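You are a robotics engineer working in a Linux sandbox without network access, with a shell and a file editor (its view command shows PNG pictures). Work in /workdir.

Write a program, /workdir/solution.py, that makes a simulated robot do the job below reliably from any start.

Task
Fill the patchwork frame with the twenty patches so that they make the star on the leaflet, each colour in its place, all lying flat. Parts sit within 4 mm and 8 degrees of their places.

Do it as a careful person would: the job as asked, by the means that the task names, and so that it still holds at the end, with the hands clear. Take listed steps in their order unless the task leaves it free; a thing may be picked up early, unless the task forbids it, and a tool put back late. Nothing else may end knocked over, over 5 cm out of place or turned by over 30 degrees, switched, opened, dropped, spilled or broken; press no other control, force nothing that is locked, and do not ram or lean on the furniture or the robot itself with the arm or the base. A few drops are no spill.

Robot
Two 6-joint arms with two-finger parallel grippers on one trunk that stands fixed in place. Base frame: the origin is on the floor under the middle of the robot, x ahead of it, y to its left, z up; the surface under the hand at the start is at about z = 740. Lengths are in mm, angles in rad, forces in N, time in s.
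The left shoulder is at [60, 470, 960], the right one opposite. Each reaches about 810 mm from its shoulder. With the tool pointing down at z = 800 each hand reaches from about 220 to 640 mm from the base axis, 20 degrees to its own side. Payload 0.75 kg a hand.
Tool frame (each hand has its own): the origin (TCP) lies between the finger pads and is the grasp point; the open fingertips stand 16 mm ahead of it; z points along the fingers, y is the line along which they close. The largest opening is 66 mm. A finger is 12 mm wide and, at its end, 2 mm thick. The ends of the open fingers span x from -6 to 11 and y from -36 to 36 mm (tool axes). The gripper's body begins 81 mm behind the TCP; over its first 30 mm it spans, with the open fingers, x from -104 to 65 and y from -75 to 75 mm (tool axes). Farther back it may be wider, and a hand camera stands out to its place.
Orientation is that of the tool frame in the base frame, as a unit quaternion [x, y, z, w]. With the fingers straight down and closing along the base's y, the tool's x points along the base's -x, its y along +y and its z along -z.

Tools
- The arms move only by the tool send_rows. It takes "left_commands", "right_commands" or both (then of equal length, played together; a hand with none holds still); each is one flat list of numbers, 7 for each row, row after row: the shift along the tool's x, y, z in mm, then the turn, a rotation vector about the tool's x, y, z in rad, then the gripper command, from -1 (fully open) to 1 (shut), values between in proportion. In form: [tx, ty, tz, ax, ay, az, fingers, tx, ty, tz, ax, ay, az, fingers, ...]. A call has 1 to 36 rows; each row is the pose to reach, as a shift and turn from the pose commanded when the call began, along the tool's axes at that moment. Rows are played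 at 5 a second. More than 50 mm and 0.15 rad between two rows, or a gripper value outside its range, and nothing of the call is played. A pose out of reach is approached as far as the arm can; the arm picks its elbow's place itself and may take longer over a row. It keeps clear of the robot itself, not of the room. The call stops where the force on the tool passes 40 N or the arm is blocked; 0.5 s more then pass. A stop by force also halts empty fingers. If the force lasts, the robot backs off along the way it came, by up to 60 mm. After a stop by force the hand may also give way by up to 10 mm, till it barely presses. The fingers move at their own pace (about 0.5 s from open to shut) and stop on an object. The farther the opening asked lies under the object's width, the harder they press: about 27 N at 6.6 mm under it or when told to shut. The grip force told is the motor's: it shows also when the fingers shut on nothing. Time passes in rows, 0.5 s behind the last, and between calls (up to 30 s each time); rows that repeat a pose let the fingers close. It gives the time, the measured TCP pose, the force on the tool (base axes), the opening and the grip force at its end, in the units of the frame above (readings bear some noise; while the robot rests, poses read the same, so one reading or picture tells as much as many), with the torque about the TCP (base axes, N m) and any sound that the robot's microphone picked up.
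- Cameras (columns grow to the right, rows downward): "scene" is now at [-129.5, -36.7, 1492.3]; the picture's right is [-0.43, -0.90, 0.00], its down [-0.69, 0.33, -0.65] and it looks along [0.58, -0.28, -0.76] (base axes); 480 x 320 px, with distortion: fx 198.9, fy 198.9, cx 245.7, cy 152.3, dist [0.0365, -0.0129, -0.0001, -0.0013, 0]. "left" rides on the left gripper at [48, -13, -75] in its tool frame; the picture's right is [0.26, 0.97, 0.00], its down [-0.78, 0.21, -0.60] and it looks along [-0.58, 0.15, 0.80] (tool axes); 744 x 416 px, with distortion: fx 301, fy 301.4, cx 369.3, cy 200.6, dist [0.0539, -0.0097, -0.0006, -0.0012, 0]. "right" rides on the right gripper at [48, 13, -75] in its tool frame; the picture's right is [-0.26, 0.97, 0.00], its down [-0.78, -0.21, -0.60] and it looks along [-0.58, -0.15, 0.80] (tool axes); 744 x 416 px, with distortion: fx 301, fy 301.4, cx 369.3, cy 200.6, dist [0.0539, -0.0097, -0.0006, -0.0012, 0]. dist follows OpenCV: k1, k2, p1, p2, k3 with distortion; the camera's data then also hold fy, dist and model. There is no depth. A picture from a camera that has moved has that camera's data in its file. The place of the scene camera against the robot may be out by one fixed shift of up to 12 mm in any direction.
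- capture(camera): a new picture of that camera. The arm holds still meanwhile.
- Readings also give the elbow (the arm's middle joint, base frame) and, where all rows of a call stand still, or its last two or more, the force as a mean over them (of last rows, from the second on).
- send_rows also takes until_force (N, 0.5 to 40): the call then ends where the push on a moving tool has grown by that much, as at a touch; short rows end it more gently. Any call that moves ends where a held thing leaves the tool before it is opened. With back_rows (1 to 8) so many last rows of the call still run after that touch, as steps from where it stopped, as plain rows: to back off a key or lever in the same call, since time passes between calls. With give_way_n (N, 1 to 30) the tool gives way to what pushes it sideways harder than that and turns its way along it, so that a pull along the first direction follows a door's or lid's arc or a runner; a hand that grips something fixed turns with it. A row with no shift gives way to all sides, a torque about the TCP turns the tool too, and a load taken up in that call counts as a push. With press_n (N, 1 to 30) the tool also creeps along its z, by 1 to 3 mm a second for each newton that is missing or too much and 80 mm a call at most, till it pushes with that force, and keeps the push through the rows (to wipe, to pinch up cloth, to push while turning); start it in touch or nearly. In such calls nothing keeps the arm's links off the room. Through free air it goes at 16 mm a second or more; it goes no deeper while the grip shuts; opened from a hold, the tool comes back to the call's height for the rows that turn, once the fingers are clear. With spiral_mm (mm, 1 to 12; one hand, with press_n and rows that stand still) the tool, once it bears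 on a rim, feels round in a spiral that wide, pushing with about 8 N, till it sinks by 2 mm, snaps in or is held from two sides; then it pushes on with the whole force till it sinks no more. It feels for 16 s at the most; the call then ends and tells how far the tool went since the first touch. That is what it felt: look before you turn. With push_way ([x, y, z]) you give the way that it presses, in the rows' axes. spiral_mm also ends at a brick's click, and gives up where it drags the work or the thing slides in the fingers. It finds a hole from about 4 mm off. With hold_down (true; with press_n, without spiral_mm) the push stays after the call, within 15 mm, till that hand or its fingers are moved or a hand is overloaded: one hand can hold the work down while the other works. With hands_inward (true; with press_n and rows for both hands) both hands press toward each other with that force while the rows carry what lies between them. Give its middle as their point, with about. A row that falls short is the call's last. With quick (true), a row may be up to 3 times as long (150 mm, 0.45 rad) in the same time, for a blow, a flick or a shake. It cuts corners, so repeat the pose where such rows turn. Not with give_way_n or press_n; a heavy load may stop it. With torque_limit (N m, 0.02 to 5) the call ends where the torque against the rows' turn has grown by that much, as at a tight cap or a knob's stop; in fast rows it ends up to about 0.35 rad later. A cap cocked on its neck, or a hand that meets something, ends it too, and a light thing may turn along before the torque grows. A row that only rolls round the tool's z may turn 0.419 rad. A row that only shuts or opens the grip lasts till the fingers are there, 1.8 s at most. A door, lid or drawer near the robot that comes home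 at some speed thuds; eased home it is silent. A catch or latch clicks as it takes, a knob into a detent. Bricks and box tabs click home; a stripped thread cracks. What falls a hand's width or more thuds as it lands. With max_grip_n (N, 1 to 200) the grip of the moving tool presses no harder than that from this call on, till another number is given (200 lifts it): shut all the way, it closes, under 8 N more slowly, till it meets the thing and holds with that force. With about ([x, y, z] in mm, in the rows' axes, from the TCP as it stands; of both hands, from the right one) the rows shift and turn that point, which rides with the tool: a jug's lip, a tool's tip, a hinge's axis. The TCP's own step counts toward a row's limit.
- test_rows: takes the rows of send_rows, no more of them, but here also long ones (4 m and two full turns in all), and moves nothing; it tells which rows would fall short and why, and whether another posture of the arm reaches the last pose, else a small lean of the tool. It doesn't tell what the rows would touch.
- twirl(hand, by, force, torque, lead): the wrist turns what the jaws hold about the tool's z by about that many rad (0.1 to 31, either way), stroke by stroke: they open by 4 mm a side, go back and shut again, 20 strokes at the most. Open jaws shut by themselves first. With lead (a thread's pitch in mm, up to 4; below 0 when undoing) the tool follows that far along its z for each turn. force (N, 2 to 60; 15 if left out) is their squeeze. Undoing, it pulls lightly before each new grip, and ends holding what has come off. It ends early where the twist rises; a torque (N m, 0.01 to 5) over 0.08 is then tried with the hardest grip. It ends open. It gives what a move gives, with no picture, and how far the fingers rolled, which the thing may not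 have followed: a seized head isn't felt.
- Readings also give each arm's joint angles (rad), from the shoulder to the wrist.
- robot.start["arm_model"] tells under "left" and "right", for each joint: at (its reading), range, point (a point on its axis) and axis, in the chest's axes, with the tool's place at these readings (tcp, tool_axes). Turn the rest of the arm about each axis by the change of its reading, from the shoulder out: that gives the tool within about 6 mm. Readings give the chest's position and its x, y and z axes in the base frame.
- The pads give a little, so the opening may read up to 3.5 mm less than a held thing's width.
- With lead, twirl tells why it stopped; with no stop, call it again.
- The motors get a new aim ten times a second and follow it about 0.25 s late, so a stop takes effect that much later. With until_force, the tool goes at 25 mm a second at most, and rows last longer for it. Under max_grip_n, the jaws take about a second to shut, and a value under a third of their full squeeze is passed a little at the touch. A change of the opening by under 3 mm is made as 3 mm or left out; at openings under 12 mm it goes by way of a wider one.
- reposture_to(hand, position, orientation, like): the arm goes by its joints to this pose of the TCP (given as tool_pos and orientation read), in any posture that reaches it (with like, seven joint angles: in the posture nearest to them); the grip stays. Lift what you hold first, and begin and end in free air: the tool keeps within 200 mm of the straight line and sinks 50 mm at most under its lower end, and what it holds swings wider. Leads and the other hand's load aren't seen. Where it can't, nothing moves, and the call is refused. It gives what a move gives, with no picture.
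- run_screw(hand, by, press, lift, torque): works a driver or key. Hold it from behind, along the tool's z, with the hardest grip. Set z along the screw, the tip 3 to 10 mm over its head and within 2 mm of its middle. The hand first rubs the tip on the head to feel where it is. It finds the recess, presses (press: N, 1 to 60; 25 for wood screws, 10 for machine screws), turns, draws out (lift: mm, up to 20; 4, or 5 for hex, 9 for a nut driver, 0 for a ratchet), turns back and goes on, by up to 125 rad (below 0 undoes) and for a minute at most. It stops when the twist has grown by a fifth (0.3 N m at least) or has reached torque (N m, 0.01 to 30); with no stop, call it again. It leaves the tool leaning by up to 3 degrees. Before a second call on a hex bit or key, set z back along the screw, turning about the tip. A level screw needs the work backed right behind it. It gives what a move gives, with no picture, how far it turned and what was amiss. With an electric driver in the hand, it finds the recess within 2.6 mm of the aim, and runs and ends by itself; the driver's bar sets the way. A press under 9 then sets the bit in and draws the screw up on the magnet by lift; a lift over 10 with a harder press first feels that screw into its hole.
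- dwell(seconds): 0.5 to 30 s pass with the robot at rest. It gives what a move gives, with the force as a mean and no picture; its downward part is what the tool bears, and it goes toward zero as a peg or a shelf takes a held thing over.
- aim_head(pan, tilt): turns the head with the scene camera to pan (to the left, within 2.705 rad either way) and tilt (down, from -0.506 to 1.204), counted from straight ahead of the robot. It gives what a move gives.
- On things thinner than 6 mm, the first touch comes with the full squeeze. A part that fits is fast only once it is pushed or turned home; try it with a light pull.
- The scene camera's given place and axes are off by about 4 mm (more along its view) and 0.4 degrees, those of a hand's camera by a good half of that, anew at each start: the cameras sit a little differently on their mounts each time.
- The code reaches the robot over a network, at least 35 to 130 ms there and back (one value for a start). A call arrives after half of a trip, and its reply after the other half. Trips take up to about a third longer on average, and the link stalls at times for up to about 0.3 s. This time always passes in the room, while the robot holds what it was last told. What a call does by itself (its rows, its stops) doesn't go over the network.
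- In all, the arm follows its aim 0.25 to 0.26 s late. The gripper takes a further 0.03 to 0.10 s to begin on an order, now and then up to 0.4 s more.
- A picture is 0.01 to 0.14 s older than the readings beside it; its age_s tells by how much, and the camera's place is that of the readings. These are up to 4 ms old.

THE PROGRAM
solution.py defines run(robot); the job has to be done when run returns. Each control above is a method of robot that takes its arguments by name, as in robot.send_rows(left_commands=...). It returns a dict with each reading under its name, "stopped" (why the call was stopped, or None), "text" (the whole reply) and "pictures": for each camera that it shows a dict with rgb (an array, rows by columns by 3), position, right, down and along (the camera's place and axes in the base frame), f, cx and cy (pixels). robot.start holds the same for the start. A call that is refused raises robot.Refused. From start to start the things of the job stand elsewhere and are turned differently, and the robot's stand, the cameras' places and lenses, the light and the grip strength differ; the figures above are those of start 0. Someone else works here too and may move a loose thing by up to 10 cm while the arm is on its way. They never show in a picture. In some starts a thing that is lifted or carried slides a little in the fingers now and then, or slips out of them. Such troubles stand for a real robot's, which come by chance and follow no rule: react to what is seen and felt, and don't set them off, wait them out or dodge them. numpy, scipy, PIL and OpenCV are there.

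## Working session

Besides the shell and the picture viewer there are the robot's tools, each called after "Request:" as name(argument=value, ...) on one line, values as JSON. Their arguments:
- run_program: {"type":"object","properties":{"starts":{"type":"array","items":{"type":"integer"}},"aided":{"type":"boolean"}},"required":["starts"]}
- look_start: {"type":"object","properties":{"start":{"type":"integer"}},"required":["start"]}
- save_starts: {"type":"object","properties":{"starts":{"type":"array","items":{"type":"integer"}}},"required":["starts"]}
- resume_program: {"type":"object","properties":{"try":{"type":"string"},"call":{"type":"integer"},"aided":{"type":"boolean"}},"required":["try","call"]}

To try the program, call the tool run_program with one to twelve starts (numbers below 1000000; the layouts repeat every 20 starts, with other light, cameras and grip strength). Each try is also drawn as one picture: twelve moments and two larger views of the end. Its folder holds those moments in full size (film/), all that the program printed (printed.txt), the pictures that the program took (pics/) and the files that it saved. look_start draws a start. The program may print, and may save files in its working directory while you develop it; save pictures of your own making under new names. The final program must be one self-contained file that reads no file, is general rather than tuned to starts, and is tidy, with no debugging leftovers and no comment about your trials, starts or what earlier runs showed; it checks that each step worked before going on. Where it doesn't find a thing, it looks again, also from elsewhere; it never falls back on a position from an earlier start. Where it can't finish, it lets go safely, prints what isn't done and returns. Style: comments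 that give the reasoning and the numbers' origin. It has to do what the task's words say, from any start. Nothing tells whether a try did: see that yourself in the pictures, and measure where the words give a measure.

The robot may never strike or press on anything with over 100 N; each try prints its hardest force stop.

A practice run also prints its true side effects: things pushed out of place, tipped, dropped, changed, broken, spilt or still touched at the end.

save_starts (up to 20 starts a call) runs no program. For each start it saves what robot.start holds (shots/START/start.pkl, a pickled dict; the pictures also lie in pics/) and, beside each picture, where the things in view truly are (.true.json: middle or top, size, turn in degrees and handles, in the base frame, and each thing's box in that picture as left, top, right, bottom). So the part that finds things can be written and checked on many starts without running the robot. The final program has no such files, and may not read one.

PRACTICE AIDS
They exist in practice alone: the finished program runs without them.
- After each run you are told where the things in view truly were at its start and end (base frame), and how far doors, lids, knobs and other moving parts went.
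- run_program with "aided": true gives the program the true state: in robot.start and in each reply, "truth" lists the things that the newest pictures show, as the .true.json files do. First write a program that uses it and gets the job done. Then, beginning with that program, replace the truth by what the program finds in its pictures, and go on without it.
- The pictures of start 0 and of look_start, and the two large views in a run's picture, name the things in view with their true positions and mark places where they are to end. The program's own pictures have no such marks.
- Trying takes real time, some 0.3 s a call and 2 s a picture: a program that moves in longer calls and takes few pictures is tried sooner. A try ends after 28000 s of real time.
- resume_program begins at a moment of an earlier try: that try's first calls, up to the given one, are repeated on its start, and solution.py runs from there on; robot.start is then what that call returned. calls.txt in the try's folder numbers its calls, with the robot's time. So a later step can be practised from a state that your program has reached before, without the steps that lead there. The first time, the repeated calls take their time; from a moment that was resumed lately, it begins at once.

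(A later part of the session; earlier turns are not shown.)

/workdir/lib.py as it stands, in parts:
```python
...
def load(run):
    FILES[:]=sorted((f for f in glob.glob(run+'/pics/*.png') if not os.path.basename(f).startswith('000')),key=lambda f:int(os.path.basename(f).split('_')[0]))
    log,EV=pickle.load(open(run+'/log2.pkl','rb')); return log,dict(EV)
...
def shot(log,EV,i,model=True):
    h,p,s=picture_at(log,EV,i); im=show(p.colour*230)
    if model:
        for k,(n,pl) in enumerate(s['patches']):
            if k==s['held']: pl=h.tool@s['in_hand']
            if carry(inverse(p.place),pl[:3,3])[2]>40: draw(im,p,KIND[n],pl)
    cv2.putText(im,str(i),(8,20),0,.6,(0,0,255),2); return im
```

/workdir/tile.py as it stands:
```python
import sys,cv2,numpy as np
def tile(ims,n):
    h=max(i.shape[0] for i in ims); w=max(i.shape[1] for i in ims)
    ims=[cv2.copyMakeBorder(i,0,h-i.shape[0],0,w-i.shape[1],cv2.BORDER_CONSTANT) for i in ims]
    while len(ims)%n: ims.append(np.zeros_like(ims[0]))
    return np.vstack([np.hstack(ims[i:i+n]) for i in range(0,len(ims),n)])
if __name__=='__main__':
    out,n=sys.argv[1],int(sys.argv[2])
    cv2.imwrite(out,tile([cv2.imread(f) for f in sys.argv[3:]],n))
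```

Request:
run_program(starts=[100,101,102,103,104,105,106,107,108,109,110,111], aided=true)

```text
start 100: the program ran to its end; ended at 14394 s after 5925 calls; force stops 0; side effects: none; picture: runs/019_start100/film.png
truly, at the start (base frame, mm): patchwork frame middle [533.0, -149.0, 748.0], turned -88.0 degrees; square patch middle [543.0, -309.0, 755.0], turned 143.0 degrees; large triangle patch middle [608.0, -453.0, 755.0], turned -91.0 degrees; small triangle patch middle [396.0, -397.0, 755.0], turned -83.0 degrees; small triangle patch middle [403.0, 200.0, 755.0], turned -178.0 degrees; square patch middle [395.0, -306.0, 755.0], turned 175.0 degrees; square patch middle [553.0, 193.0, 755.0], turned 86.0 degrees; large triangle patch middle [612.0, -317.0, 755.0], turned 83.0 degrees; small triangle patch middle [398.0, 129.0, 755.0], turned 87.0 degrees; small triangle patch middle [470.0, -469.0, 755.0], turned -3.0 degrees; square patch middle [469.0, 46.0, 755.0], turned 170.0 degrees; square patch middle [479.0, 198.0, 755.0], turned -91.0 degrees; large triangle patch middle [610.0, 56.0, 755.0], turned -97.0 degrees; small triangle patch middle [466.0, -321.0, 755.0], turned -174.0 degrees; small triangle patch middle [544.0, -469.0, 755.0], turned 5.0 degrees; square patch middle [396.0, -459.0, 755.0], turned 141.0 degrees
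truly, at the end (base frame, mm): patchwork frame middle [533.0, -149.0, 748.0], turned -88.0 degrees; square patch middle [471.0, -93.0, 759.0], turned 178.0 degrees; large triangle patch middle [472.0, -153.0, 759.0], turned 92.0 degrees; small triangle patch middle [557.0, -209.0, 759.0], turned -177.0 degrees; small triangle patch middle [417.0, -85.0, 741.0], turned 68.0 degrees; square patch middle [395.0, -306.0, 755.0], turned 175.0 degrees; square patch middle [596.0, -207.0, 759.0], turned 2.0 degrees; large triangle patch middle [535.0, -210.0, 759.0], turned -178.0 degrees; small triangle patch middle [593.0, -125.0, 759.0], turned -88.0 degrees; small triangle patch middle [514.0, -210.0, 759.0], turned -87.0 degrees; square patch middle [469.0, 46.0, 755.0], turned 170.0 degrees; square patch middle [475.0, -212.0, 759.0], turned 92.0 degrees; large triangle patch middle [594.0, -147.0, 759.0], turned -88.0 degrees; small triangle patch middle [516.0, -98.0, 759.0], turned 0.0 degrees; small triangle patch middle [472.0, -132.0, 759.0], turned -178.0 degrees; square patch middle [396.0, -459.0, 755.0], turned 141.0 degrees
Not done: too many tries have failed. Patches not in place: 1 pink, 2 yellow, 2 red.

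start 101: the program ran to its end; ended at 1276 s after 639 calls; force stops 0; side effects: none; picture: runs/019_start101/film.png
truly, at the start (base frame, mm): patchwork frame middle [337.0, -74.0, 748.0], turned 92.0 degrees; square patch middle [442.0, -269.0, 755.0], turned -178.0 degrees; large triangle patch middle [508.0, -403.0, 755.0], turned -91.0 degrees; small triangle patch middle [296.0, -347.0, 755.0], turned -83.0 degrees; small triangle patch middle [292.0, 239.0, 755.0], turned -174.0 degrees; square patch middle [294.0, -269.0, 755.0], turned 178.0 degrees; square patch middle [442.0, 241.0, 755.0], turned 90.0 degrees; large triangle patch middle [508.0, -287.0, 755.0], turned -96.0 degrees; small triangle patch middle [292.0, 167.0, 755.0], turned 91.0 degrees; small triangle patch middle [370.0, -419.0, 755.0], turned -3.0 degrees; square patch middle [373.0, 118.0, 755.0], turned 10.0 degrees; square patch middle [368.0, 241.0, 755.0], turned -87.0 degrees; large triangle patch middle [508.0, 107.0, 755.0], turned -94.0 degrees; small triangle patch middle [366.0, -271.0, 755.0], turned -174.0 degrees; small triangle patch middle [438.0, -379.0, 755.0], turned 139.0 degrees; square patch middle [294.0, -421.0, 755.0], turned -87.0 degrees
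truly, at the end (base frame, mm): patchwork frame middle [338.0, -74.0, 748.0], turned 92.0 degrees; square patch middle [401.0, -132.0, 759.0], turned 3.0 degrees; large triangle patch middle [399.0, -72.0, 759.0], turned -88.0 degrees; small triangle patch middle [362.0, -134.0, 759.0], turned -177.0 degrees; small triangle patch middle [357.0, -13.0, 759.0], turned 92.0 degrees; square patch middle [294.0, -269.0, 755.0], turned 178.0 degrees; square patch middle [396.0, -11.0, 759.0], turned -178.0 degrees; large triangle patch middle [278.0, -77.0, 759.0], turned 93.0 degrees; small triangle patch middle [314.0, -14.0, 759.0], turned 3.0 degrees; small triangle patch middle [362.0, -82.0, 765.0], turned -175.0 degrees; square patch middle [373.0, 118.0, 755.0], turned 10.0 degrees; square patch middle [280.0, -137.0, 759.0], turned 92.0 degrees; large triangle patch middle [341.0, -135.0, 759.0], turned -178.0 degrees; small triangle patch middle [395.0, -49.0, 759.0], turned -88.0 degrees; small triangle patch middle [399.0, -93.0, 759.0], turned 2.0 degrees; square patch middle [294.0, -421.0, 755.0], turned -87.0 degrees
Not done: a pink patch is nowhere to be seen. Patches not in place: 1 pink, 2 yellow, 2 red.

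start 102: the program ran to its end; ended at 1339 s after 666 calls; force stops 0; side effects: none; picture: runs/019_start102/film.png
truly, at the start (base frame, mm): patchwork frame middle [407.0, -151.0, 748.0], turned -90.0 degrees; square patch middle [442.0, -319.0, 755.0], turned -178.0 degrees; large triangle patch middle [508.0, -453.0, 755.0], turned -91.0 degrees; small triangle patch middle [296.0, -397.0, 755.0], turned -83.0 degrees; small triangle patch middle [295.0, 208.0, 755.0], turned 179.0 degrees; square patch middle [280.0, -294.0, 755.0], turned -92.0 degrees; square patch middle [444.0, 194.0, 755.0], turned 84.0 degrees; large triangle patch middle [508.0, -337.0, 755.0], turned -96.0 degrees; small triangle patch middle [287.0, 137.0, 755.0], turned 84.0 degrees; small triangle patch middle [370.0, -469.0, 755.0], turned -3.0 degrees; square patch middle [354.0, 51.0, 755.0], turned 168.0 degrees; square patch middle [371.0, 202.0, 755.0], turned -94.0 degrees; large triangle patch middle [510.0, 36.0, 755.0], turned 69.0 degrees; small triangle patch middle [366.0, -321.0, 755.0], turned -174.0 degrees; small triangle patch middle [435.0, -431.0, 755.0], turned 136.0 degrees; square patch middle [294.0, -471.0, 755.0], turned -87.0 degrees
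truly, at the end (base frame, mm): patchwork frame middle [406.0, -152.0, 748.0], turned -91.0 degrees; square patch middle [467.0, -92.0, 759.0], turned 180.0 degrees; large triangle patch middle [406.0, -90.0, 759.0], turned -1.0 degrees; small triangle patch middle [427.0, -212.0, 759.0], turned 180.0 degrees; small triangle patch middle [384.0, -211.0, 759.0], turned -91.0 degrees; square patch middle [384.0, -131.0, 759.0], turned 0.0 degrees; square patch middle [345.0, -212.0, 759.0], turned 89.0 degrees; large triangle patch middle [467.0, -152.0, 759.0], turned -91.0 degrees; small triangle patch middle [346.0, -173.0, 759.0], turned 89.0 degrees; small triangle patch middle [427.0, -92.0, 759.0], turned 90.0 degrees; square patch middle [385.0, -173.0, 759.0], turned -91.0 degrees; square patch middle [466.0, -213.0, 759.0], turned 90.0 degrees; large triangle patch middle [406.0, -213.0, 759.0], turned 179.0 degrees; small triangle patch middle [466.0, -132.0, 759.0], turned -91.0 degrees; small triangle patch middle [465.0, -175.0, 759.0], turned 0.0 degrees; square patch middle [427.0, -172.0, 759.0], turned -91.0 degrees
The star is complete.

start 103: the program ran to its end; ended at 2110 s after 978 calls; force stops 0; side effects: none; picture: runs/019_start103/film.png
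truly, at the start (base frame, mm): patchwork frame middle [501.0, -35.0, 748.0], turned -76.0 degrees; square patch middle [492.0, -219.0, 755.0], turned -178.0 degrees; large triangle patch middle [558.0, -353.0, 755.0], turned -91.0 degrees; small triangle patch middle [346.0, -297.0, 755.0], turned -83.0 degrees; small triangle patch middle [351.0, 307.0, 755.0], turned -176.0 degrees; square patch middle [325.0, -227.0, 755.0], turned 84.0 degrees; square patch middle [501.0, 304.0, 755.0], turned 88.0 degrees; large triangle patch middle [558.0, -236.0, 755.0], turned -96.0 degrees; small triangle patch middle [349.0, 235.0, 755.0], turned 89.0 degrees; small triangle patch middle [420.0, -369.0, 755.0], turned -3.0 degrees; square patch middle [422.0, 155.0, 755.0], turned 172.0 degrees; square patch middle [427.0, 307.0, 755.0], turned -89.0 degrees; large triangle patch middle [572.0, 141.0, 755.0], turned 66.0 degrees; small triangle patch middle [416.0, -221.0, 755.0], turned -174.0 degrees; small triangle patch middle [494.0, -369.0, 755.0], turned 5.0 degrees; square patch middle [344.0, -371.0, 755.0], turned -87.0 degrees
truly, at the end (base frame, mm): patchwork frame middle [498.0, -30.0, 748.0], turned -76.0 degrees; square patch middle [454.0, -104.0, 759.0], turned 14.0 degrees; large triangle patch middle [439.0, -44.0, 759.0], turned 104.0 degrees; small triangle patch middle [533.0, -84.0, 759.0], turned -166.0 degrees; small triangle patch middle [506.0, 34.0, 759.0], turned 103.0 degrees; square patch middle [521.0, -45.0, 759.0], turned -167.0 degrees; square patch middle [543.0, 43.0, 759.0], turned -76.0 degrees; large triangle patch middle [512.0, -90.0, 759.0], turned -166.0 degrees; small triangle patch middle [464.0, 22.0, 759.0], turned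 14.0 degrees; small triangle patch middle [435.0, -23.0, 759.0], turned -167.0 degrees; square patch middle [512.0, -5.0, 759.0], turned -76.0 degrees; square patch middle [571.0, -75.0, 759.0], turned -77.0 degrees; large triangle patch middle [484.0, 29.0, 759.0], turned 13.0 degrees; small triangle patch middle [551.0, 4.0, 759.0], turned -76.0 degrees; small triangle patch middle [492.0, -94.0, 759.0], turned -76.0 degrees; square patch middle [473.0, -15.0, 759.0], turned 104.0 degrees
The star is complete.

start 104: the program ran to its end; ended at 1542 s after 754 calls; force stops 0; side effects: none; picture: runs/019_start104/film.png
truly, at the start (base frame, mm): patchwork frame middle [495.0, -140.0, 748.0], turned -88.0 degrees; square patch middle [496.0, -349.0, 755.0], turned -125.0 degrees; large triangle patch middle [569.0, -448.0, 755.0], turned -88.0 degrees; small triangle patch middle [355.0, -401.0, 755.0], turned -81.0 degrees; small triangle patch middle [328.0, 185.0, 755.0], turned -176.0 degrees; square patch middle [349.0, -323.0, 755.0], turned -179.0 degrees; square patch middle [478.0, 184.0, 755.0], turned 89.0 degrees; large triangle patch middle [564.0, -332.0, 755.0], turned -94.0 degrees; small triangle patch middle [393.0, 97.0, 755.0], turned 30.0 degrees; small triangle patch middle [432.0, -470.0, 755.0], turned -1.0 degrees; square patch middle [401.0, 33.0, 755.0], turned 173.0 degrees; square patch middle [404.0, 185.0, 755.0], turned -89.0 degrees; large triangle patch middle [541.0, 49.0, 755.0], turned -95.0 degrees; small triangle patch middle [421.0, -323.0, 755.0], turned -172.0 degrees; small triangle patch middle [619.0, -481.0, 751.0], turned 137.0 degrees; square patch middle [356.0, -475.0, 755.0],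 turned -85.0 degrees
truly, at the end (base frame, mm): patchwork frame middle [496.0, -139.0, 748.0], turned -88.0 degrees; square patch middle [433.0, -81.0, 759.0], turned -87.0 degrees; large triangle patch middle [498.0, -200.0, 759.0], turned -178.0 degrees; small triangle patch middle [520.0, -199.0, 759.0], turned -178.0 degrees; small triangle patch middle [515.0, -80.0, 759.0], turned 91.0 degrees; square patch middle [475.0, -121.0, 759.0], turned 2.0 degrees; square patch middle [559.0, -197.0, 759.0], turned 2.0 degrees; large triangle patch middle [435.0, -143.0, 759.0], turned 92.0 degrees; small triangle patch middle [554.0, -115.0, 759.0], turned -88.0 degrees; small triangle patch middle [435.0, -121.0, 759.0], turned -178.0 degrees; square patch middle [515.0, -118.0, 759.0], turned 92.0 degrees; square patch middle [438.0, -202.0, 759.0], turned 92.0 degrees; large triangle patch middle [557.0, -137.0, 759.0], turned -88.0 degrees; small triangle patch middle [473.0, -80.0, 759.0], turned 2.0 degrees; small triangle patch middle [476.0, -201.0, 759.0], turned -88.0 degrees; square patch middle [518.0, -159.0, 759.0], turned -177.0 degrees
The star is complete.

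start 105: the program ran to its end; ended at 1473 s after 664 calls; force stops 0; side effects: none; picture: runs/019_start105/film.png
truly, at the start (base frame, mm): patchwork frame middle [419.0, -53.0, 748.0], turned -89.0 degrees; square patch middle [492.0, -219.0, 755.0], turned -178.0 degrees; large triangle patch middle [558.0, -353.0, 755.0], turned -91.0 degrees; small triangle patch middle [394.0, -289.0, 755.0], turned 175.0 degrees; small triangle patch middle [319.0, 298.0, 755.0], turned -177.0 degrees; square patch middle [344.0, -219.0, 755.0], turned 178.0 degrees; square patch middle [469.0, 294.0, 755.0], turned 87.0 degrees; large triangle patch middle [577.0, -248.0, 755.0], turned 132.0 degrees; small triangle patch middle [457.0, 223.0, 755.0], turned 53.0 degrees; small triangle patch middle [420.0, -369.0, 755.0], turned -3.0 degrees; square patch middle [324.0, 207.0, 755.0], turned 22.0 degrees; square patch middle [395.0, 297.0, 755.0], turned -90.0 degrees; large triangle patch middle [529.0, 157.0, 755.0], turned -96.0 degrees; small triangle patch middle [416.0, -221.0, 755.0], turned -174.0 degrees; small triangle patch middle [494.0, -369.0, 755.0], turned 5.0 degrees; square patch middle [344.0, -371.0, 755.0], turned -87.0 degrees
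truly, at the end (base frame, mm): patchwork frame middle [419.0, -53.0, 748.0], turned -89.0 degrees; square patch middle [359.0, -114.0, 759.0], turned 1.0 degrees; large triangle patch middle [358.0, -54.0, 759.0], turned 91.0 degrees; small triangle patch middle [479.0, -29.0, 759.0], turned -88.0 degrees; small triangle patch middle [294.0, 71.0, 757.0], turned -36.0 degrees; square patch middle [344.0, -219.0, 755.0], turned 178.0 degrees; square patch middle [479.0, 9.0, 759.0], turned -178.0 degrees; large triangle patch middle [419.0, -113.0, 759.0], turned -179.0 degrees; small triangle patch middle [395.0, 7.0, 759.0], turned 1.0 degrees; small triangle patch middle [398.0, -113.0, 759.0], turned -87.0 degrees; square patch middle [324.0, 207.0, 755.0], turned 22.0 degrees; square patch middle [480.0, -111.0, 759.0], turned -89.0 degrees; large triangle patch middle [418.0, 8.0, 759.0], turned 1.0 degrees; small triangle patch middle [360.0, -74.0, 759.0], turned 91.0 degrees; small triangle patch middle [358.0, -31.0, 759.0], turned -180.0 degrees; square patch middle [344.0, -371.0, 755.0], turned -87.0 degrees
Not done: a pink patch is nowhere to be seen. Patches not in place: 1 pink, 2 yellow, 2 red.

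start 106: the program ran to its end; ended at 1641 s after 798 calls; force stops 0; side effects: none; picture: runs/019_start106/film.png
truly, at the start (base frame, mm): patchwork frame middle [483.0, -136.0, 748.0], turned -90.0 degrees; square patch middle [507.0, -335.0, 755.0], turned 178.0 degrees; large triangle patch middle [557.0, -495.0, 755.0], turned -108.0 degrees; small triangle patch middle [356.0, -402.0, 755.0], turned -88.0 degrees; small triangle patch middle [337.0, 194.0, 755.0], turned -179.0 degrees; square patch middle [359.0, -324.0, 755.0], turned 174.0 degrees; square patch middle [487.0, 185.0, 755.0], turned 86.0 degrees; large triangle patch middle [571.0, -357.0, 755.0], turned -100.0 degrees; small triangle patch middle [331.0, 122.0, 755.0], turned 86.0 degrees; small triangle patch middle [424.0, -479.0, 755.0], turned -7.0 degrees; square patch middle [401.0, 39.0, 755.0], turned 170.0 degrees; square patch middle [413.0, 190.0, 755.0], turned -92.0 degrees; large triangle patch middle [542.0, 46.0, 755.0], turned -98.0 degrees; small triangle patch middle [421.0, -334.0, 755.0], turned -63.0 degrees; small triangle patch middle [498.0, -484.0, 755.0], turned 1.0 degrees; square patch middle [348.0, -475.0, 755.0], turned -91.0 degrees
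truly, at the end (base frame, mm): patchwork frame middle [483.0, -136.0, 748.0], turned -90.0 degrees; square patch middle [423.0, -74.0, 759.0], turned -90.0 degrees; large triangle patch middle [422.0, -135.0, 759.0], turned 90.0 degrees; small triangle patch middle [503.0, -196.0, 759.0], turned 180.0 degrees; small triangle patch middle [506.0, -74.0, 759.0], turned 90.0 degrees; square patch middle [464.0, -115.0, 759.0], turned -91.0 degrees; square patch middle [543.0, -196.0, 759.0], turned 1.0 degrees; large triangle patch middle [482.0, -197.0, 759.0], turned 180.0 degrees; small triangle patch middle [544.0, -114.0, 759.0], turned -90.0 degrees; small triangle patch middle [462.0, -195.0, 759.0], turned -91.0 degrees; square patch middle [504.0, -114.0, 759.0], turned 89.0 degrees; square patch middle [423.0, -195.0, 759.0], turned 89.0 degrees; large triangle patch middle [545.0, -136.0, 759.0], turned -90.0 degrees; small triangle patch middle [423.0, -157.0, 759.0], turned 88.0 degrees; small triangle patch middle [423.0, -112.0, 759.0], turned 180.0 degrees; square patch middle [504.0, -156.0, 759.0], turned 180.0 degrees
The star is complete.

start 107: the program ran to its end; ended at 2572 s after 1158 calls; force stops 0; side effects: none; picture: runs/019_start107/film.png
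truly, at the start (base frame, mm): patchwork frame middle [516.0, -243.0, 748.0], turned 96.0 degrees; square patch middle [498.0, -434.0, 755.0], turned -94.0 degrees; large triangle patch middle [558.0, -553.0, 755.0], turned -91.0 degrees; small triangle patch middle [346.0, -497.0, 755.0], turned -83.0 degrees; small triangle patch middle [318.0, 86.0, 755.0], turned -175.0 degrees; square patch middle [325.0, -399.0, 755.0], turned -18.0 degrees; square patch middle [468.0, 86.0, 755.0], turned 89.0 degrees; large triangle patch middle [568.0, -450.0, 755.0], turned 101.0 degrees; small triangle patch middle [467.0, 2.0, 755.0], turned -148.0 degrees; small triangle patch middle [420.0, -569.0, 755.0], turned -3.0 degrees; square patch middle [383.0, -59.0, 755.0], turned -77.0 degrees; square patch middle [394.0, 88.0, 755.0], turned -88.0 degrees; large triangle patch middle [532.0, -49.0, 755.0], turned -95.0 degrees; small triangle patch middle [438.0, -403.0, 755.0], turned 24.0 degrees; small triangle patch middle [479.0, -555.0, 755.0], turned 156.0 degrees; square patch middle [344.0, -571.0, 755.0], turned -87.0 degrees
truly, at the end (base frame, mm): patchwork frame middle [516.0, -242.0, 748.0], turned 96.0 degrees; square patch middle [449.0, -188.0, 759.0], turned 6.0 degrees; large triangle patch middle [455.0, -249.0, 759.0], turned 96.0 degrees; small triangle patch middle [544.0, -300.0, 759.0], turned -173.0 degrees; small triangle patch middle [454.0, -226.0, 759.0], turned -174.0 degrees; square patch middle [325.0, -399.0, 755.0], turned -18.0 degrees; square patch middle [582.0, -295.0, 759.0], turned 6.0 degrees; large triangle patch middle [510.0, -181.0, 759.0], turned 6.0 degrees; small triangle patch middle [458.0, -269.0, 759.0], turned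 96.0 degrees; small triangle patch middle [578.0, -256.0, 759.0], turned 7.0 degrees; square patch middle [383.0, -59.0, 755.0], turned -77.0 degrees; square patch middle [462.0, -308.0, 759.0], turned 96.0 degrees; large triangle patch middle [520.0, -303.0, 759.0], turned -174.0 degrees; small triangle patch middle [573.0, -213.0, 759.0], turned -84.0 degrees; small triangle patch middle [531.0, -180.0, 759.0], turned 96.0 degrees; square patch middle [344.0, -571.0, 755.0], turned -87.0 degrees
Not done: a pink patch is nowhere to be seen. Patches not in place: 1 pink, 2 yellow, 2 red.

start 108: the program ran to its end; ended at 1152 s after 559 calls; force stops 0; side effects: none; picture: runs/019_start108/film.png
truly, at the start (base frame, mm): patchwork frame middle [352.0, -90.0, 748.0], turned 88.0 degrees; square patch middle [456.0, -268.0, 755.0], turned -177.0 degrees; large triangle patch middle [470.0, -414.0, 755.0], turned 65.0 degrees; small triangle patch middle [312.0, -349.0, 755.0], turned -82.0 degrees; small triangle patch middle [307.0, 239.0, 755.0], turned -177.0 degrees; square patch middle [308.0, -271.0, 755.0], turned 180.0 degrees; square patch middle [457.0, 236.0, 755.0], turned 88.0 degrees; large triangle patch middle [522.0, -285.0, 755.0], turned -95.0 degrees; small triangle patch middle [304.0, 168.0, 755.0], turned 89.0 degrees; small triangle patch middle [387.0, -420.0, 755.0], turned -2.0 degrees; square patch middle [377.0, 87.0, 755.0], turned 172.0 degrees; square patch middle [383.0, 239.0, 755.0], turned -90.0 degrees; large triangle patch middle [518.0, 100.0, 755.0], turned -96.0 degrees; small triangle patch middle [380.0, -272.0, 755.0], turned -173.0 degrees; small triangle patch middle [456.0, -328.0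, 755.0], turned 113.0 degrees; square patch middle [540.0, -374.0, 755.0], turned 61.0 degrees
truly, at the end (base frame, mm): patchwork frame middle [352.0, -88.0, 748.0], turned 88.0 degrees; square patch middle [410.0, -150.0, 759.0], turned 88.0 degrees; large triangle patch middle [413.0, -88.0, 759.0], turned -91.0 degrees; small triangle patch middle [372.0, -148.0, 759.0], turned 179.0 degrees; small triangle patch middle [329.0, -146.0, 759.0], turned -91.0 degrees; square patch middle [373.0, -109.0, 759.0], turned 89.0 degrees; square patch middle [293.0, -25.0, 759.0], turned 178.0 degrees; large triangle patch middle [353.0, -27.0, 759.0], turned -1.0 degrees; small triangle patch middle [332.0, -26.0, 759.0], turned -1.0 degrees; small triangle patch middle [375.0, -27.0, 759.0], turned 88.0 degrees; square patch middle [333.0, -106.0, 759.0], turned -91.0 degrees; square patch middle [290.0, -147.0, 759.0], turned 89.0 degrees; large triangle patch middle [351.0, -149.0, 759.0], turned 179.0 degrees; small triangle patch middle [412.0, -67.0, 759.0], turned -92.0 degrees; small triangle patch middle [412.0, -109.0, 759.0], turned -1.0 degrees; square patch middle [331.0, -66.0, 759.0], turned 89.0 degrees
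The star is complete.

start 109: the program ran to its end; ended at 1324 s after 663 calls; force stops 0; side effects: none; picture: runs/019_start109/film.png
truly, at the start (base frame, mm): patchwork frame middle [421.0, -37.0, 748.0], turned -86.0 degrees; square patch middle [444.0, -221.0, 755.0], turned 179.0 degrees; large triangle patch middle [454.0, -301.0, 755.0], turned 22.0 degrees; small triangle patch middle [295.0, -291.0, 755.0], turned -86.0 degrees; small triangle patch middle [292.0, 289.0, 755.0], turned -174.0 degrees; square patch middle [286.0, -218.0, 755.0], turned 23.0 degrees; square patch middle [442.0, 291.0, 755.0], turned 90.0 degrees; large triangle patch middle [517.0, -219.0, 755.0], turned 178.0 degrees; small triangle patch middle [292.0, 217.0, 755.0], turned 91.0 degrees; small triangle patch middle [365.0, -367.0, 755.0], turned -6.0 degrees; square patch middle [381.0, 117.0, 755.0], turned -171.0 degrees; square patch middle [368.0, 291.0, 755.0], turned -87.0 degrees; large triangle patch middle [508.0, 157.0, 755.0], turned -94.0 degrees; small triangle patch middle [369.0, -219.0, 755.0], turned -177.0 degrees; small triangle patch middle [438.0, -370.0, 755.0], turned 2.0 degrees; square patch middle [289.0, -365.0, 755.0], turned -90.0 degrees
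truly, at the end (base frame, mm): patchwork frame middle [420.0, -36.0, 748.0], turned -85.0 degrees; square patch middle [365.0, -101.0, 759.0], turned 95.0 degrees; large triangle patch middle [424.0, -96.0, 759.0], turned -175.0 degrees; small triangle patch middle [478.0, -10.0, 759.0], turned -85.0 degrees; small triangle patch middle [482.0, -52.0, 759.0], turned 5.0 degrees; square patch middle [443.0, -54.0, 759.0], turned -85.0 degrees; square patch middle [475.0, 30.0, 759.0], turned -175.0 degrees; large triangle patch middle [359.0, -40.0, 759.0], turned 95.0 degrees; small triangle patch middle [393.0, 23.0, 759.0], turned 5.0 degrees; small triangle patch middle [403.0, -97.0, 759.0], turned -85.0 degrees; square patch middle [439.0, -12.0, 759.0], turned -85.0 degrees; square patch middle [486.0, -91.0, 759.0], turned -176.0 degrees; large triangle patch middle [414.0, 25.0, 759.0], turned 5.0 degrees; small triangle patch middle [362.0, -62.0, 759.0], turned 95.0 degrees; small triangle patch middle [359.0, -19.0, 759.0], turned -175.0 degrees; square patch middle [398.0, -17.0, 759.0], turned 94.0 degrees
The star is complete.

start 110: the program ran to its end; ended at 1211 s after 602 calls; force stops 0; side effects: none; picture: runs/019_start110/film.png
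truly, at the start (base frame, mm): patchwork frame middle [363.0, -206.0, 748.0], turned -90.0 degrees; square patch middle [442.0, -369.0, 755.0], turned -178.0 degrees; large triangle patch middle [508.0, -503.0, 755.0], turned -91.0 degrees; small triangle patch middle [350.0, -460.0, 755.0], turned -56.0 degrees; small triangle patch middle [292.0, 139.0, 755.0], turned -174.0 degrees; square patch middle [294.0, -369.0, 755.0], turned 179.0 degrees; square patch middle [442.0, 141.0, 755.0], turned 90.0 degrees; large triangle patch middle [506.0, -401.0, 755.0], turned 91.0 degrees; small triangle patch middle [298.0, 50.0, 755.0], turned -9.0 degrees; small triangle patch middle [370.0, -519.0, 755.0], turned -3.0 degrees; square patch middle [317.0, -30.0, 755.0], turned 148.0 degrees; square patch middle [368.0, 141.0, 755.0], turned -87.0 degrees; large triangle patch middle [508.0, 7.0, 755.0], turned -94.0 degrees; small triangle patch middle [366.0, -371.0, 755.0], turned -174.0 degrees; small triangle patch middle [444.0, -519.0, 755.0], turned 5.0 degrees; square patch middle [277.0, -466.0, 755.0], turned -58.0 degrees
truly, at the end (base frame, mm): patchwork frame middle [362.0, -206.0, 748.0], turned -90.0 degrees; square patch middle [423.0, -145.0, 759.0], turned -180.0 degrees; large triangle patch middle [423.0, -206.0, 759.0], turned -90.0 degrees; small triangle patch middle [302.0, -229.0, 759.0], turned 90.0 degrees; small triangle patch middle [341.0, -266.0, 759.0], turned -90.0 degrees; square patch middle [342.0, -186.0, 759.0], turned -180.0 degrees; square patch middle [423.0, -266.0, 759.0], turned 0.0 degrees; large triangle patch middle [361.0, -145.0, 759.0], turned 0.0 degrees; small triangle patch middle [423.0, -184.0, 759.0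], turned -90.0 degrees; small triangle patch middle [383.0, -145.0, 759.0], turned 90.0 degrees; square patch middle [382.0, -186.0, 759.0], turned 90.0 degrees; square patch middle [302.0, -267.0, 759.0], turned -180.0 degrees; large triangle patch middle [301.0, -206.0, 759.0], turned 90.0 degrees; small triangle patch middle [383.0, -266.0, 759.0], turned -180.0 degrees; small triangle patch middle [422.0, -227.0, 759.0], turned 1.0 degrees; square patch middle [383.0, -227.0, 759.0], turned 1.0 degrees
The star is complete.

start 111: the program ran to its end; ended at 1307 s after 667 calls; force stops 0; side effects: none; picture: runs/019_start111/film.png
truly, at the start (base frame, mm): patchwork frame middle [521.0, -140.0, 748.0], turned 76.0 degrees; square patch middle [549.0, -339.0, 755.0], turned -179.0 degrees; large triangle patch middle [607.0, -501.0, 755.0], turned 171.0 degrees; small triangle patch middle [402.0, -415.0, 755.0], turned -84.0 degrees; small triangle patch middle [387.0, 191.0, 755.0], turned -174.0 degrees; square patch middle [414.0, -345.0, 755.0], turned -171.0 degrees; square patch middle [537.0, 193.0, 755.0], turned 90.0 degrees; large triangle patch middle [639.0, -357.0, 755.0], turned 118.0 degrees; small triangle patch middle [386.0, 120.0, 755.0], turned 91.0 degrees; small triangle patch middle [475.0, -488.0, 755.0], turned -4.0 degrees; square patch middle [523.0, 118.0, 755.0], turned 84.0 degrees; square patch middle [463.0, 194.0, 755.0], turned -88.0 degrees; large triangle patch middle [602.0, 60.0, 755.0], turned -94.0 degrees; small triangle patch middle [473.0, -340.0, 755.0], turned -175.0 degrees; small triangle patch middle [533.0, -434.0, 755.0], turned 165.0 degrees; square patch middle [380.0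, -499.0, 755.0], turned 139.0 degrees
truly, at the end (base frame, mm): patchwork frame middle [520.0, -141.0, 748.0], turned 76.0 degrees; square patch middle [447.0, -185.0, 759.0], turned -14.0 degrees; large triangle patch middle [461.0, -127.0, 759.0], turned 76.0 degrees; small triangle patch middle [514.0, -77.0, 759.0], turned -14.0 degrees; small triangle patch middle [555.0, -89.0, 759.0], turned 76.0 degrees; square patch middle [535.0, -167.0, 759.0], turned 75.0 degrees; square patch middle [564.0, -214.0, 759.0], turned -14.0 degrees; large triangle patch middle [504.0, -200.0, 759.0], turned 166.0 degrees; small triangle patch middle [584.0, -134.0, 759.0], turned -104.0 degrees; small triangle patch middle [484.0, -194.0, 759.0], turned -105.0 degrees; square patch middle [496.0, -158.0, 759.0], turned 75.0 degrees; square patch middle [476.0, -67.0, 759.0], turned 166.0 degrees; large triangle patch middle [536.0, -82.0, 759.0], turned -14.0 degrees; small triangle patch middle [526.0, -205.0, 759.0], turned 166.0 degrees; small triangle patch middle [467.0, -106.0, 759.0], turned 166.0 degrees; square patch middle [505.0, -116.0, 759.0], turned -13.0 degrees
The star is complete.
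```

```bash
cd /workdir; for r in runs/019_*; do echo "## $r"; grep -E "INJECT|note|hunt|!! (confirm|put_down|take|insert|watch|next|carry)|test drop.XX" $r/dev.txt | head -24 | sed 's/ patch//g; s/triangle//g' | cut -c1-170; done | head -190
```

```text
## runs/019_start100
 151   339 INJECT green [ 590.2 -207.3  762.4] in frame [ 55.2 -59.2  15.7]
 158   355    note green flat [ 598.4 -205.5  746.8    2.2] tilt 0
 158   355 hunt True []
 505  1051 INJECT pink [528.5 -83.1 796.5] in frame [-1.8 67.5 49.2]
 540  1128    note pink ASKEW [523.  -81.1 767.2 131.2] tilt 33
 540  1128 hunt True [('small ', [509.0, -76.0, 771.0], [749.0, 792.0], 33)]
 550  1173 INJECT pink [426.1 -80.1 795.7] in frame [-104.    74.4   48.4]
 585  1256 hunt False [('small ', [417.0, -85.0, 741.0], [713.0, 769.0], 114)]
 690  1454    note pink ASKEW [425.5 -92.1 760.  168.9] tilt 39
 690  1454 hunt True [('small ', [417.0, -85.0, 741.0], [713.0, 769.0], 114)]
 726  1582 hunt False [('small ', [417.0, -85.0, 741.0], [713.0, 769.0], 114)]
 726  1582 !! confirm Setback('a pink is not where it was')
 835  1791    note pink ASKEW [423.6 -91.3 758.8 161.1] tilt 41
 835  1791 hunt True [('small ', [417.0, -85.0, 741.0], [713.0, 769.0], 114)]
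 870  1915    note pink ASKEW [ 416.4 -105.4  757.9  112.1] tilt 32
 870  1915 hunt True [('small ', [417.0, -85.0, 741.0], [713.0, 769.0], 114)]
 870  1915 !! confirm Setback('a pink is not where it was')
 911  2028    note pink ASKEW [418.9 -70.8 758.  -23. ] tilt 33
 911  2028 hunt True [('small ', [417.0, -85.0, 741.0], [713.0, 769.0], 114)]
 911  2028 !! confirm Setback('a pink is not where it was')
 954  2142 hunt False [('small ', [417.0, -85.0, 741.0], [713.0, 769.0], 114)]
 954  2142 !! confirm Setback('a pink is not where it was')
1062  2349    note pink ASKEW [424.8 -63.1 759.7 122. ] tilt 29
1062  2349 hunt True [('small ', [417.0, -85.0, 741.0], [713.0, 769.0], 114)]
## runs/019_start101
 106   258 INJECT green [ 425.4 -226.   778.6] in frame [  84.3 -150.8   30.7]
 112   266    note green flat [ 429.5 -235.4  744.    64.9] tilt 0
 112   266 hunt True [('square', [431.0, -231.0, 760.0], [743.0, 777.0], 14)]
 114   269    note green ASKEW [ 429.6 -233.7  749.1   63.4] tilt 13
 114   269 !! confirm Setback('a green has shifted')
 314   654 INJECT pink [ 384.6 -107.7  768.8] in frame [ 46.5 -31.4  20.7]
 320   663    note pink flat [ 384.8 -103.4  748.     1.7] tilt 0
 320   663 hunt True []
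 344   707 INJECT blue [379.5 -91.8 780. ] in frame [ 41.8 -15.   32. ]
 362   750    note blue flat [389.1 -97.3 748.  -35.2] tilt 0
 362   750 hunt True [('small ', [399.0, -91.0, 780.0], [769.0, 791.0], 0)]
 364   754    note blue ASKEW [387.5 -96.9 772.  -35.8] tilt 2
 364   754 !! confirm Setback('a blue has shifted')
 467   934 INJECT pink [ 390.4 -100.2  768. ] in frame [ 51.7 -24.3  19.9]
 473   942    note pink flat [ 393.9 -105.9  748.     1.9] tilt 0
 473   942 hunt True [('small ', [359.0, -108.0, 765.0], [743.0, 786.0], 114)]
 508  1002 INJECT blue [ 367.1 -127.5  767.7] in frame [ 27.7 -50.5  20. ]
 514  1010    note blue flat [ 364.8 -126.7  747.7 -177.9] tilt 0
 514  1010 hunt True [('small ', [361.0, -89.0, 765.0], [743.0, 786.0], 114)]
 638  1246 hunt False [('small ', [362.0, -82.0, 765.0], [743.0, 786.0], 114)]
 638  1246 !! next_move Impossible('a pink is nowhere to be seen')
## runs/019_start102
 144   331 INJECT green [ 354.6 -209.3  787. ] in frame [-48.1 -55.3  39.2]
 151   347    note green flat [ 345.4 -202.8  747.8    7.1] tilt 0
 151   347 hunt True []
 297   619 INJECT cream [395.8  -8.1 794.3] in frame [ -8.7 146.8  46.7]
 310   654    note cream flat [395.6  -5.4 740.   68.2] tilt 0
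 310   654 hunt True []
 313   664    note cream ASKEW [392.9  -5.9 751.6  67.1] tilt 10
 313   664 !! confirm Setback('a cream has shifted')
 340   733    note cream flat [483.6  62.8 744.   26. ] tilt 0
 340   733 hunt True []
 340   733 !! confirm Setback('a cream is not where it was')
## runs/019_start103
 220   488 INJECT cream [560.3 144.9 771.1] in frame [ 97.7 153.8  23.4]
 228   501    note cream flat [562.2 146.6 744.  174.7] tilt 0
 228   501 hunt True [('large ', [565.0, 139.0, 756.0], [741.0, 772.0], 7)]
 493  1032 INJECT red [509.  -64.3 785.6] in frame [ -3.9 -36.   38.2]
 504  1060    note red flat [509.  -66.6 747.5  19.2] tilt 0
 504  1060 hunt True [('square', [496.0, -65.0, 767.0], [747.0, 786.0], 32)]
 507  1072    note red flat [498.8 -61.8 748.1  -0. ] tilt 0
 507  1072 !! confirm Setback('a red has shifted')
 512  1079    note red ASKEW [499.1 -64.  756.4   0.2] tilt 32
 512  1079 !! confirm Setback('a red has shifted')
 583  1230 !! watch_held Setback('the has slid in the fingers')
 585  1234 INJECT blue [422.8  43.8 783.5] in frame [-60.9  85.8  36.1]
 619  1312    note blue ASKEW [428.8  38.3 762.6  25.4] tilt 26
 619  1312 hunt True [('small ', [430.0, 46.0, 767.0], [745.0, 788.0], 28)]
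 626  1346 INJECT blue [432.5  34.1 805. ] in frame [-53.9  73.9  57.6]
 661  1434    note blue ASKEW [429.   38.2 762.8  25.6] tilt 27
 661  1434 hunt True [('small ', [430.0, 46.0, 767.0], [745.0, 788.0], 28)]
 741  1615    note green flat [438.   14.9 747.5  14.2] tilt 0
 741  1615 hunt True []
 799  1731 INJECT blue [461.2  19.2 765. ] in frame [-28.7  50.9  17.4]
 805  1740    note blue flat [460.3  19.5 747.6  14. ] tilt 0
 805  1740 hunt True []
 844  1813 INJECT yellow [440.2  11.1 794.7] in frame [-49.7  49.4  47.3]
 853  1837    note yellow flat [446.1  53.6 740.   40.9] tilt 0
## runs/019_start104
 265   602    note cream flat [ 329.6 -116.1  740.  -115.4] tilt 0
 265   602 hunt True []
 265   602 !! confirm Setback('a cream is not where it was')
 327   732 INJECT blue [ 456.5 -214.3  777.9] in frame [-39.7 -68.9  30.8]
 333   745    note blue flat [ 464.4 -210.9  747.1  -77.8] tilt 0
 333   745 hunt True [('small ', [474.0, -213.0, 771.0], [760.0, 781.0], 0)]
 335   751    note blue ASKEW [ 463.7 -211.3  759.3  -79. ] tilt 3
 335   751 !! confirm Setback('a blue has shifted')
 393   854 INJECT pink [ 467.3 -316.2  777.5] in frame [ -33.1 -170.9   30.5]
 399   866    note pink flat [ 470.1 -324.   744.   -85.5] tilt 0
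 399   866 hunt True []
 520  1114 INJECT pink [ 551.9 -166.8  793.5] in frame [ 57.7 -24.8  46.1]
 526  1124    note pink flat [ 542.2 -171.1  747.3    2.5] tilt 0
 526  1124 hunt True []
 613  1285 INJECT red [ 403.8 -252.5  781.8] in frame [ -94.6 -104.9   35. ]
 619  1296    note red flat [ 408.8 -270.1  740.    33.7] tilt 0
 619  1296 hunt True [('square', [403.0, -262.0, 764.0], [749.0, 778.0], 8)]
 635  1323 !! watch_held Setback('the has slid in the fingers')
 666  1382    note red ASKEW [ 473.9 -121.1  749.8    0.7] tilt 2
 666  1382 !! confirm Setback('a red has shifted')
 731  1502 INJECT yellow [ 510.3 -124.2  769. ] in frame [16.1 17.7 21.9]
 737  1510    note yellow flat [ 517.1 -122.7  747.1    1. ] tilt 0
 737  1510 hunt True []
## runs/019_start105
 216   458 INJECT cream [432.8   9.2 787.7] in frame [ 7.1 64.8 40.4]
 230   495    note cream flat [432.5  10.2 747.3  99. ] tilt 0
 230   495 hunt True []
 233   507    note cream ASKEW [432.3  13.6 753.9  99.4] tilt 16
 233   507 !! confirm Setback('a cream has shifted')
 424   870 INJECT pink [309.   92.2 786.8] in frame [-116.3  148.1   39. ]
 455   934    note pink ASKEW [299.6  79.1 758.4  76.6] tilt 31
 455   934 hunt True [('small ', [294.0, 71.0, 757.0], [735.0, 778.0], 114)]
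 485  1024    note pink ASKEW [300.3  77.1 760.   69.9] tilt 30
 485  1024 hunt True [('small ', [294.0, 71.0, 757.0], [735.0, 778.0], 114)]
 485  1024 !! confirm Setback('a pink is not where it was')
 520  1126    note pink ASKEW [301.9  76.4 760.9  63.3] tilt 24
 520  1126 hunt True [('small ', [294.0, 71.0, 757.0], [735.0, 778.0], 114)]
 520  1126 !! confirm Setback('a pink is not where it was')
 555  1226 hunt False [('small ', [294.0, 71.0, 757.0], [735.0, 778.0], 114)]
 555  1226 !! confirm Setback('a pink is not where it was')
 663  1443 hunt False [('small ', [294.0, 71.0, 757.0], [735.0, 778.0], 114)]
 663  1443 !! next_move Impossible('a pink is nowhere to be seen')
## runs/019_start106
 105   255 INJECT green [546.2 -83.9 787.4] in frame [58.8 53.8 40. ]
 111   268    note green flat [548.2 -80.8 747.3  -1.1] tilt 0
 111   268 hunt True []
 393   817 INJECT blue [ 516.7 -178.7  788.8] in frame [ 30.1 -41.7  41.3]
 399   831    note blue flat [ 514.1 -183.7  747.5  178.1] tilt 0
 399   831 hunt True []
 479   996 INJECT pink [514.1 -92.2 762.8] in frame [26.4 44.9 15. ]
 485  1006    note pink flat [515.8 -89.  747.7  89.8] tilt 0
 485  1006 hunt True []
 561  1141 INJECT blue [303.8   1.7 783.7] in frame [-183.6  137.3   35.2]
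 572  1172    note blue flat [306.2   9.4 744.  -68. ] tilt 0
 572  1172 hunt True [('small ', [311.0, 3.0, 761.0], [743.0, 779.0], 19)]
 574  1176    note blue ASKEW [306.8   4.8 749.2 -74.9] tilt 17
 574  1176 !! confirm Setback('a blue has shifted')
 619  1264 INJECT yellow [392.1   4.4 791.6] in frame [-97.1 139.6  43.9]
 625  1273    note yellow flat [371.6  22.7 744.   -4.4] tilt 0
 625  1273 hunt True []
 650  1322    note yellow flat [339.1  78.5 744.   75. ] tilt 0
 650  1322 hunt True []
 650  1322 !! confirm Setback('a yellow is not where it was')
 696  1404 INJECT yellow [414.2 -32.2 780.4] in frame [-74.3 103.3  32.9]
 702  1420    note yellow flat [413.8 -27.9 740.   52. ] tilt 0
 702  1420 hunt True []
 704  1423    note yellow ASKEW [413.5 -26.9 753.5  52.5] tilt 9
## runs/019_start107
 100   247    note green flat [455.7 -59.2 743.5  82.2] tilt 0
 100   247 !! confirm Setback('a green has shifted')
 127   296    note green flat [383.5  93.9 743.8   1.9] tilt 0
 127   296 !! confirm Setback('a green has shifted')
 195   440 INJECT cream [ 524.3 -236.8  786. ] in frame [17.7 -3.7 38.1]
 201   453    note cream flat [ 525.1 -242.4  747.9   28.1] tilt 0
 201   453 hunt True []
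 276   603    note cream flat [318.2  45.7 744.4  89.9] tilt 0
 276   603 !! confirm Setback('a cream has shifted')
 334   701    note pink flat [377.1  13.3 744.3  -3.7] tilt 0
 334   701 !! confirm Setback('a pink has shifted')
 345   724 INJECT pink [ 457.  -214.8  785.2] in frame [-47.3  25.2  37.2]
 351   734    note pink flat [ 457.1 -216.   748.  -173.9] tilt 0
 351   734 hunt True []
 377   779 INJECT pink [ 465.7 -184.7  789.3] in frame [-35.7  54.3  41.1]
 409   852    note pink ASKEW [ 468.9 -181.2  760.8 -148.9] tilt 38
 409   852 hunt True []
 418   886 INJECT pink [ 426.8 -151.7  800.6] in frame [-70.8  91.2  52.5]
 454   968    note pink ASKEW [ 406.1 -129.9  760.4   51.2] tilt 30
 454   968 hunt True []
 491  1073 hunt False []
 491  1073 !! confirm Setback('a pink is not where it was')
 534  1160    note pink flat [ 313.9  100.5  744.3 -175.1] tilt 0
 534  1160 !! confirm Setback('a pink has shifted')
## runs/019_start108
 124   330 INJECT green [409.4 -35.1 793.5] in frame [53.1 51.9 45.5]
 132   353    note green flat [413.6 -27.6 748.1  -0.5] tilt 0
 132   353 hunt True []
 211   503 INJECT cream [451.8  41.2 801.6] in frame [ 94.2 126.9  54.2]
 217   516    note cream flat [445.9  61.8 744.  -88.1] tilt 0
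 217   516 hunt True []
 348   776 INJECT pink [372.  -38.1 791. ] in frame [15.5 47.  43.7]
 349   780 INJECT pink [381.2 -39.1 786.3] in frame [24.7 46.1 38.9]
 355   792    note pink flat [380.3 -41.3 747.4  92.2] tilt 0
 355   792 hunt True []
## runs/019_start109
  86   213 INJECT green [ 421.1 -182.3  782.8] in frame [  -5.4 -145.6   35.2]
```

```bash
cd /workdir; export OMP_NUM_THREADS=1 OPENBLAS_NUM_THREADS=1; python3 - <<'E'
import re,glob,numpy as np
np.set_printoptions(precision=1,suppress=True)
tot=0
for r in sorted(glob.glob('runs/01[5-8]_*')):
    out=[]
    for l in open(r+'/dev.txt'):
        m=re.search(r'refit (\w+) held (\w+) (\S+) d\[(.*)\]',l)
        if m:
            d=np.array(m[4].split(),float); tot+=1
            if m[2]=='False' or np.linalg.norm(d[:3])>3.2 or abs(d[5])>5 or abs(d[2])>1.8: out.append('%s%s%s'%(l.split()[0],'' if m[2]=='True' else 'F',d[[0,1,2,5]]))
        if 'left the tool' in l and 'STOPPED' in l: out.append('DROP')
    if out: print(r[5:],*out)
print(tot)
E
grep -h "left the tool" runs/019*/dev.txt | grep STOPPED | wc -l; grep -c INJECT runs/019*/dev.txt | cut -d: -f2 | paste -s
```

```text
015_start12 404F[-2.8 -1.3 -0.3 -2.9] 507F[-0.3  0.2 -0.1 -0.4]
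015_start16 499[-0.1 -0.2 -0.2 -5.9]
015_start8 160[-0.  -0.2 -2.  -2.9]
015_start9 224[ 0.   0.3 -0.1 -6.6]
0
3	5	2	8	5	2	8	6	4	3	3	4Traceback (most recent call last):
  File "<stdin>", line 6, in <module>
FileNotFoundError: [Errno 2] No such file or directory: 'runs/016_start14/dev.txt'
```

```bash
cd /workdir; export OMP_NUM_THREADS=1 OPENBLAS_NUM_THREADS=1; python3 - <<'E'
from lib import *
log,EV=load('runs/018_start57')
for i in range(474,483):
    r=log[i][2]
    t=[x for x in r.get('truth',[]) if 'small' in x['name'] and (x['foot_top_z'][0]>749 or abs(x['centre'][0]-548)<12)]
    print(i,log[i][0],r.get('right_tool_pos'),r.get('right_width'),r.get('right_grasp_force'),r.get('right_force'),[(x['centre'],x['tilt']) for x in t])
print(log[477][2]['text'][:900]); print(len(log[477][1]['right_commands'])//7)
ims=[]
for run,i in (('019_start105',457),('019_start100',693)):
    log,EV=load('runs/'+run); i=min(k for k in EV if k>=i and log[k][0]=='capture'); ims.append(shot(log,EV,i,model=False))
cv2.imwrite('v/a.png',np.hstack(ims))
E
```

```text
474 send_rows [334.6, -49.0, 767.3] 10.9 33.0 [-0.8, 0.6, 0.5] [([540.0, -27.0, 759.0], 0)]
475 send_rows [333.6, -48.1, 812.0] 10.9 33.4 [0.2, -0.2, -1.4] [([540.0, -27.0, 759.0], 0), ([326.0, -63.0, 796.0], 1)]
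476 capture None None None None [([540.0, -27.0, 759.0], 0), ([326.0, -63.0, 796.0], 1)]
477 send_rows [556.3, -62.9, 816.5] 0.0 25.8 [1.8, 2.2, 0.0] [([540.0, -27.0, 759.0], 0), ([556.0, -69.0, 759.0], 0)]
478 send_rows [556.3, -62.9, 816.4] 0.0 26.1 [0.8, 2.0, 0.0] [([540.0, -27.0, 759.0], 0), ([556.0, -69.0, 759.0], 0)]
479 send_rows [556.3, -63.0, 816.4] 23.0 0.0 [0.2, 0.2, 0.0] [([540.0, -27.0, 759.0], 0), ([556.0, -69.0, 759.0], 0)]
480 send_rows [556.3, -63.0, 816.4] 23.0 0.0 [-0.2, 0.2, 0.3] [([540.0, -27.0, 759.0], 0), ([556.0, -69.0, 759.0], 0)]
481 send_rows [524.5, -141.0, 826.1] 65.9 0.1 [2.0, 1.6, -1.1] [([540.0, -27.0, 759.0], 0), ([556.0, -69.0, 759.0], 0)]
482 capture None None None None [([540.0, -27.0, 759.0], 0), ([556.0, -69.0, 759.0], 0)]
time: 984.1
left_tool_pos: [311.8, 516.5, 949.1]
left_orientation: [0.025, 1.0, -0.008, 0.002]
left_force: [1.7, -0.3, 0.0]
left_torque: [0.01, 0.05, 0.0]
left_width: 23.0
left_grasp_force: 0.0
left_joint angles: [-0.197, -0.262, 0.0, 2.231, 0.017, 1.175, -0.253]
left_elbow: [40.0, 466.2, 1265.1]
right_tool_pos: [556.3, -62.9, 816.5]
right_orientation: [0.956, 0.224, 0.187, -0.036]
right_force: [1.8, 2.2, 0.0]
right_torque: [-0.05, 0.06, 0.01]
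right_width: 0.0
right_grasp_force: 25.8
right_joint angles: [0.721, 0.965, 0.0, 0.874, -0.136, 0.935, -2.822]
right_elbow: [271.0, -285.1, 1082.0]
right joints allow a turn about the tool's z of: [5.76, -0.175]
chest position: [-0.1, 0.0, 960.0]
chest axes: [[1.0, 0.0, 0.0], [0.0, 1.0, 0.0], [0.0, 0.0, 1.0]]
head pan, tilt: [0.073, 0.958]
stopped in row 19 (right hand): the held thing left the tool; the commanded pose is now the measured one
22
```

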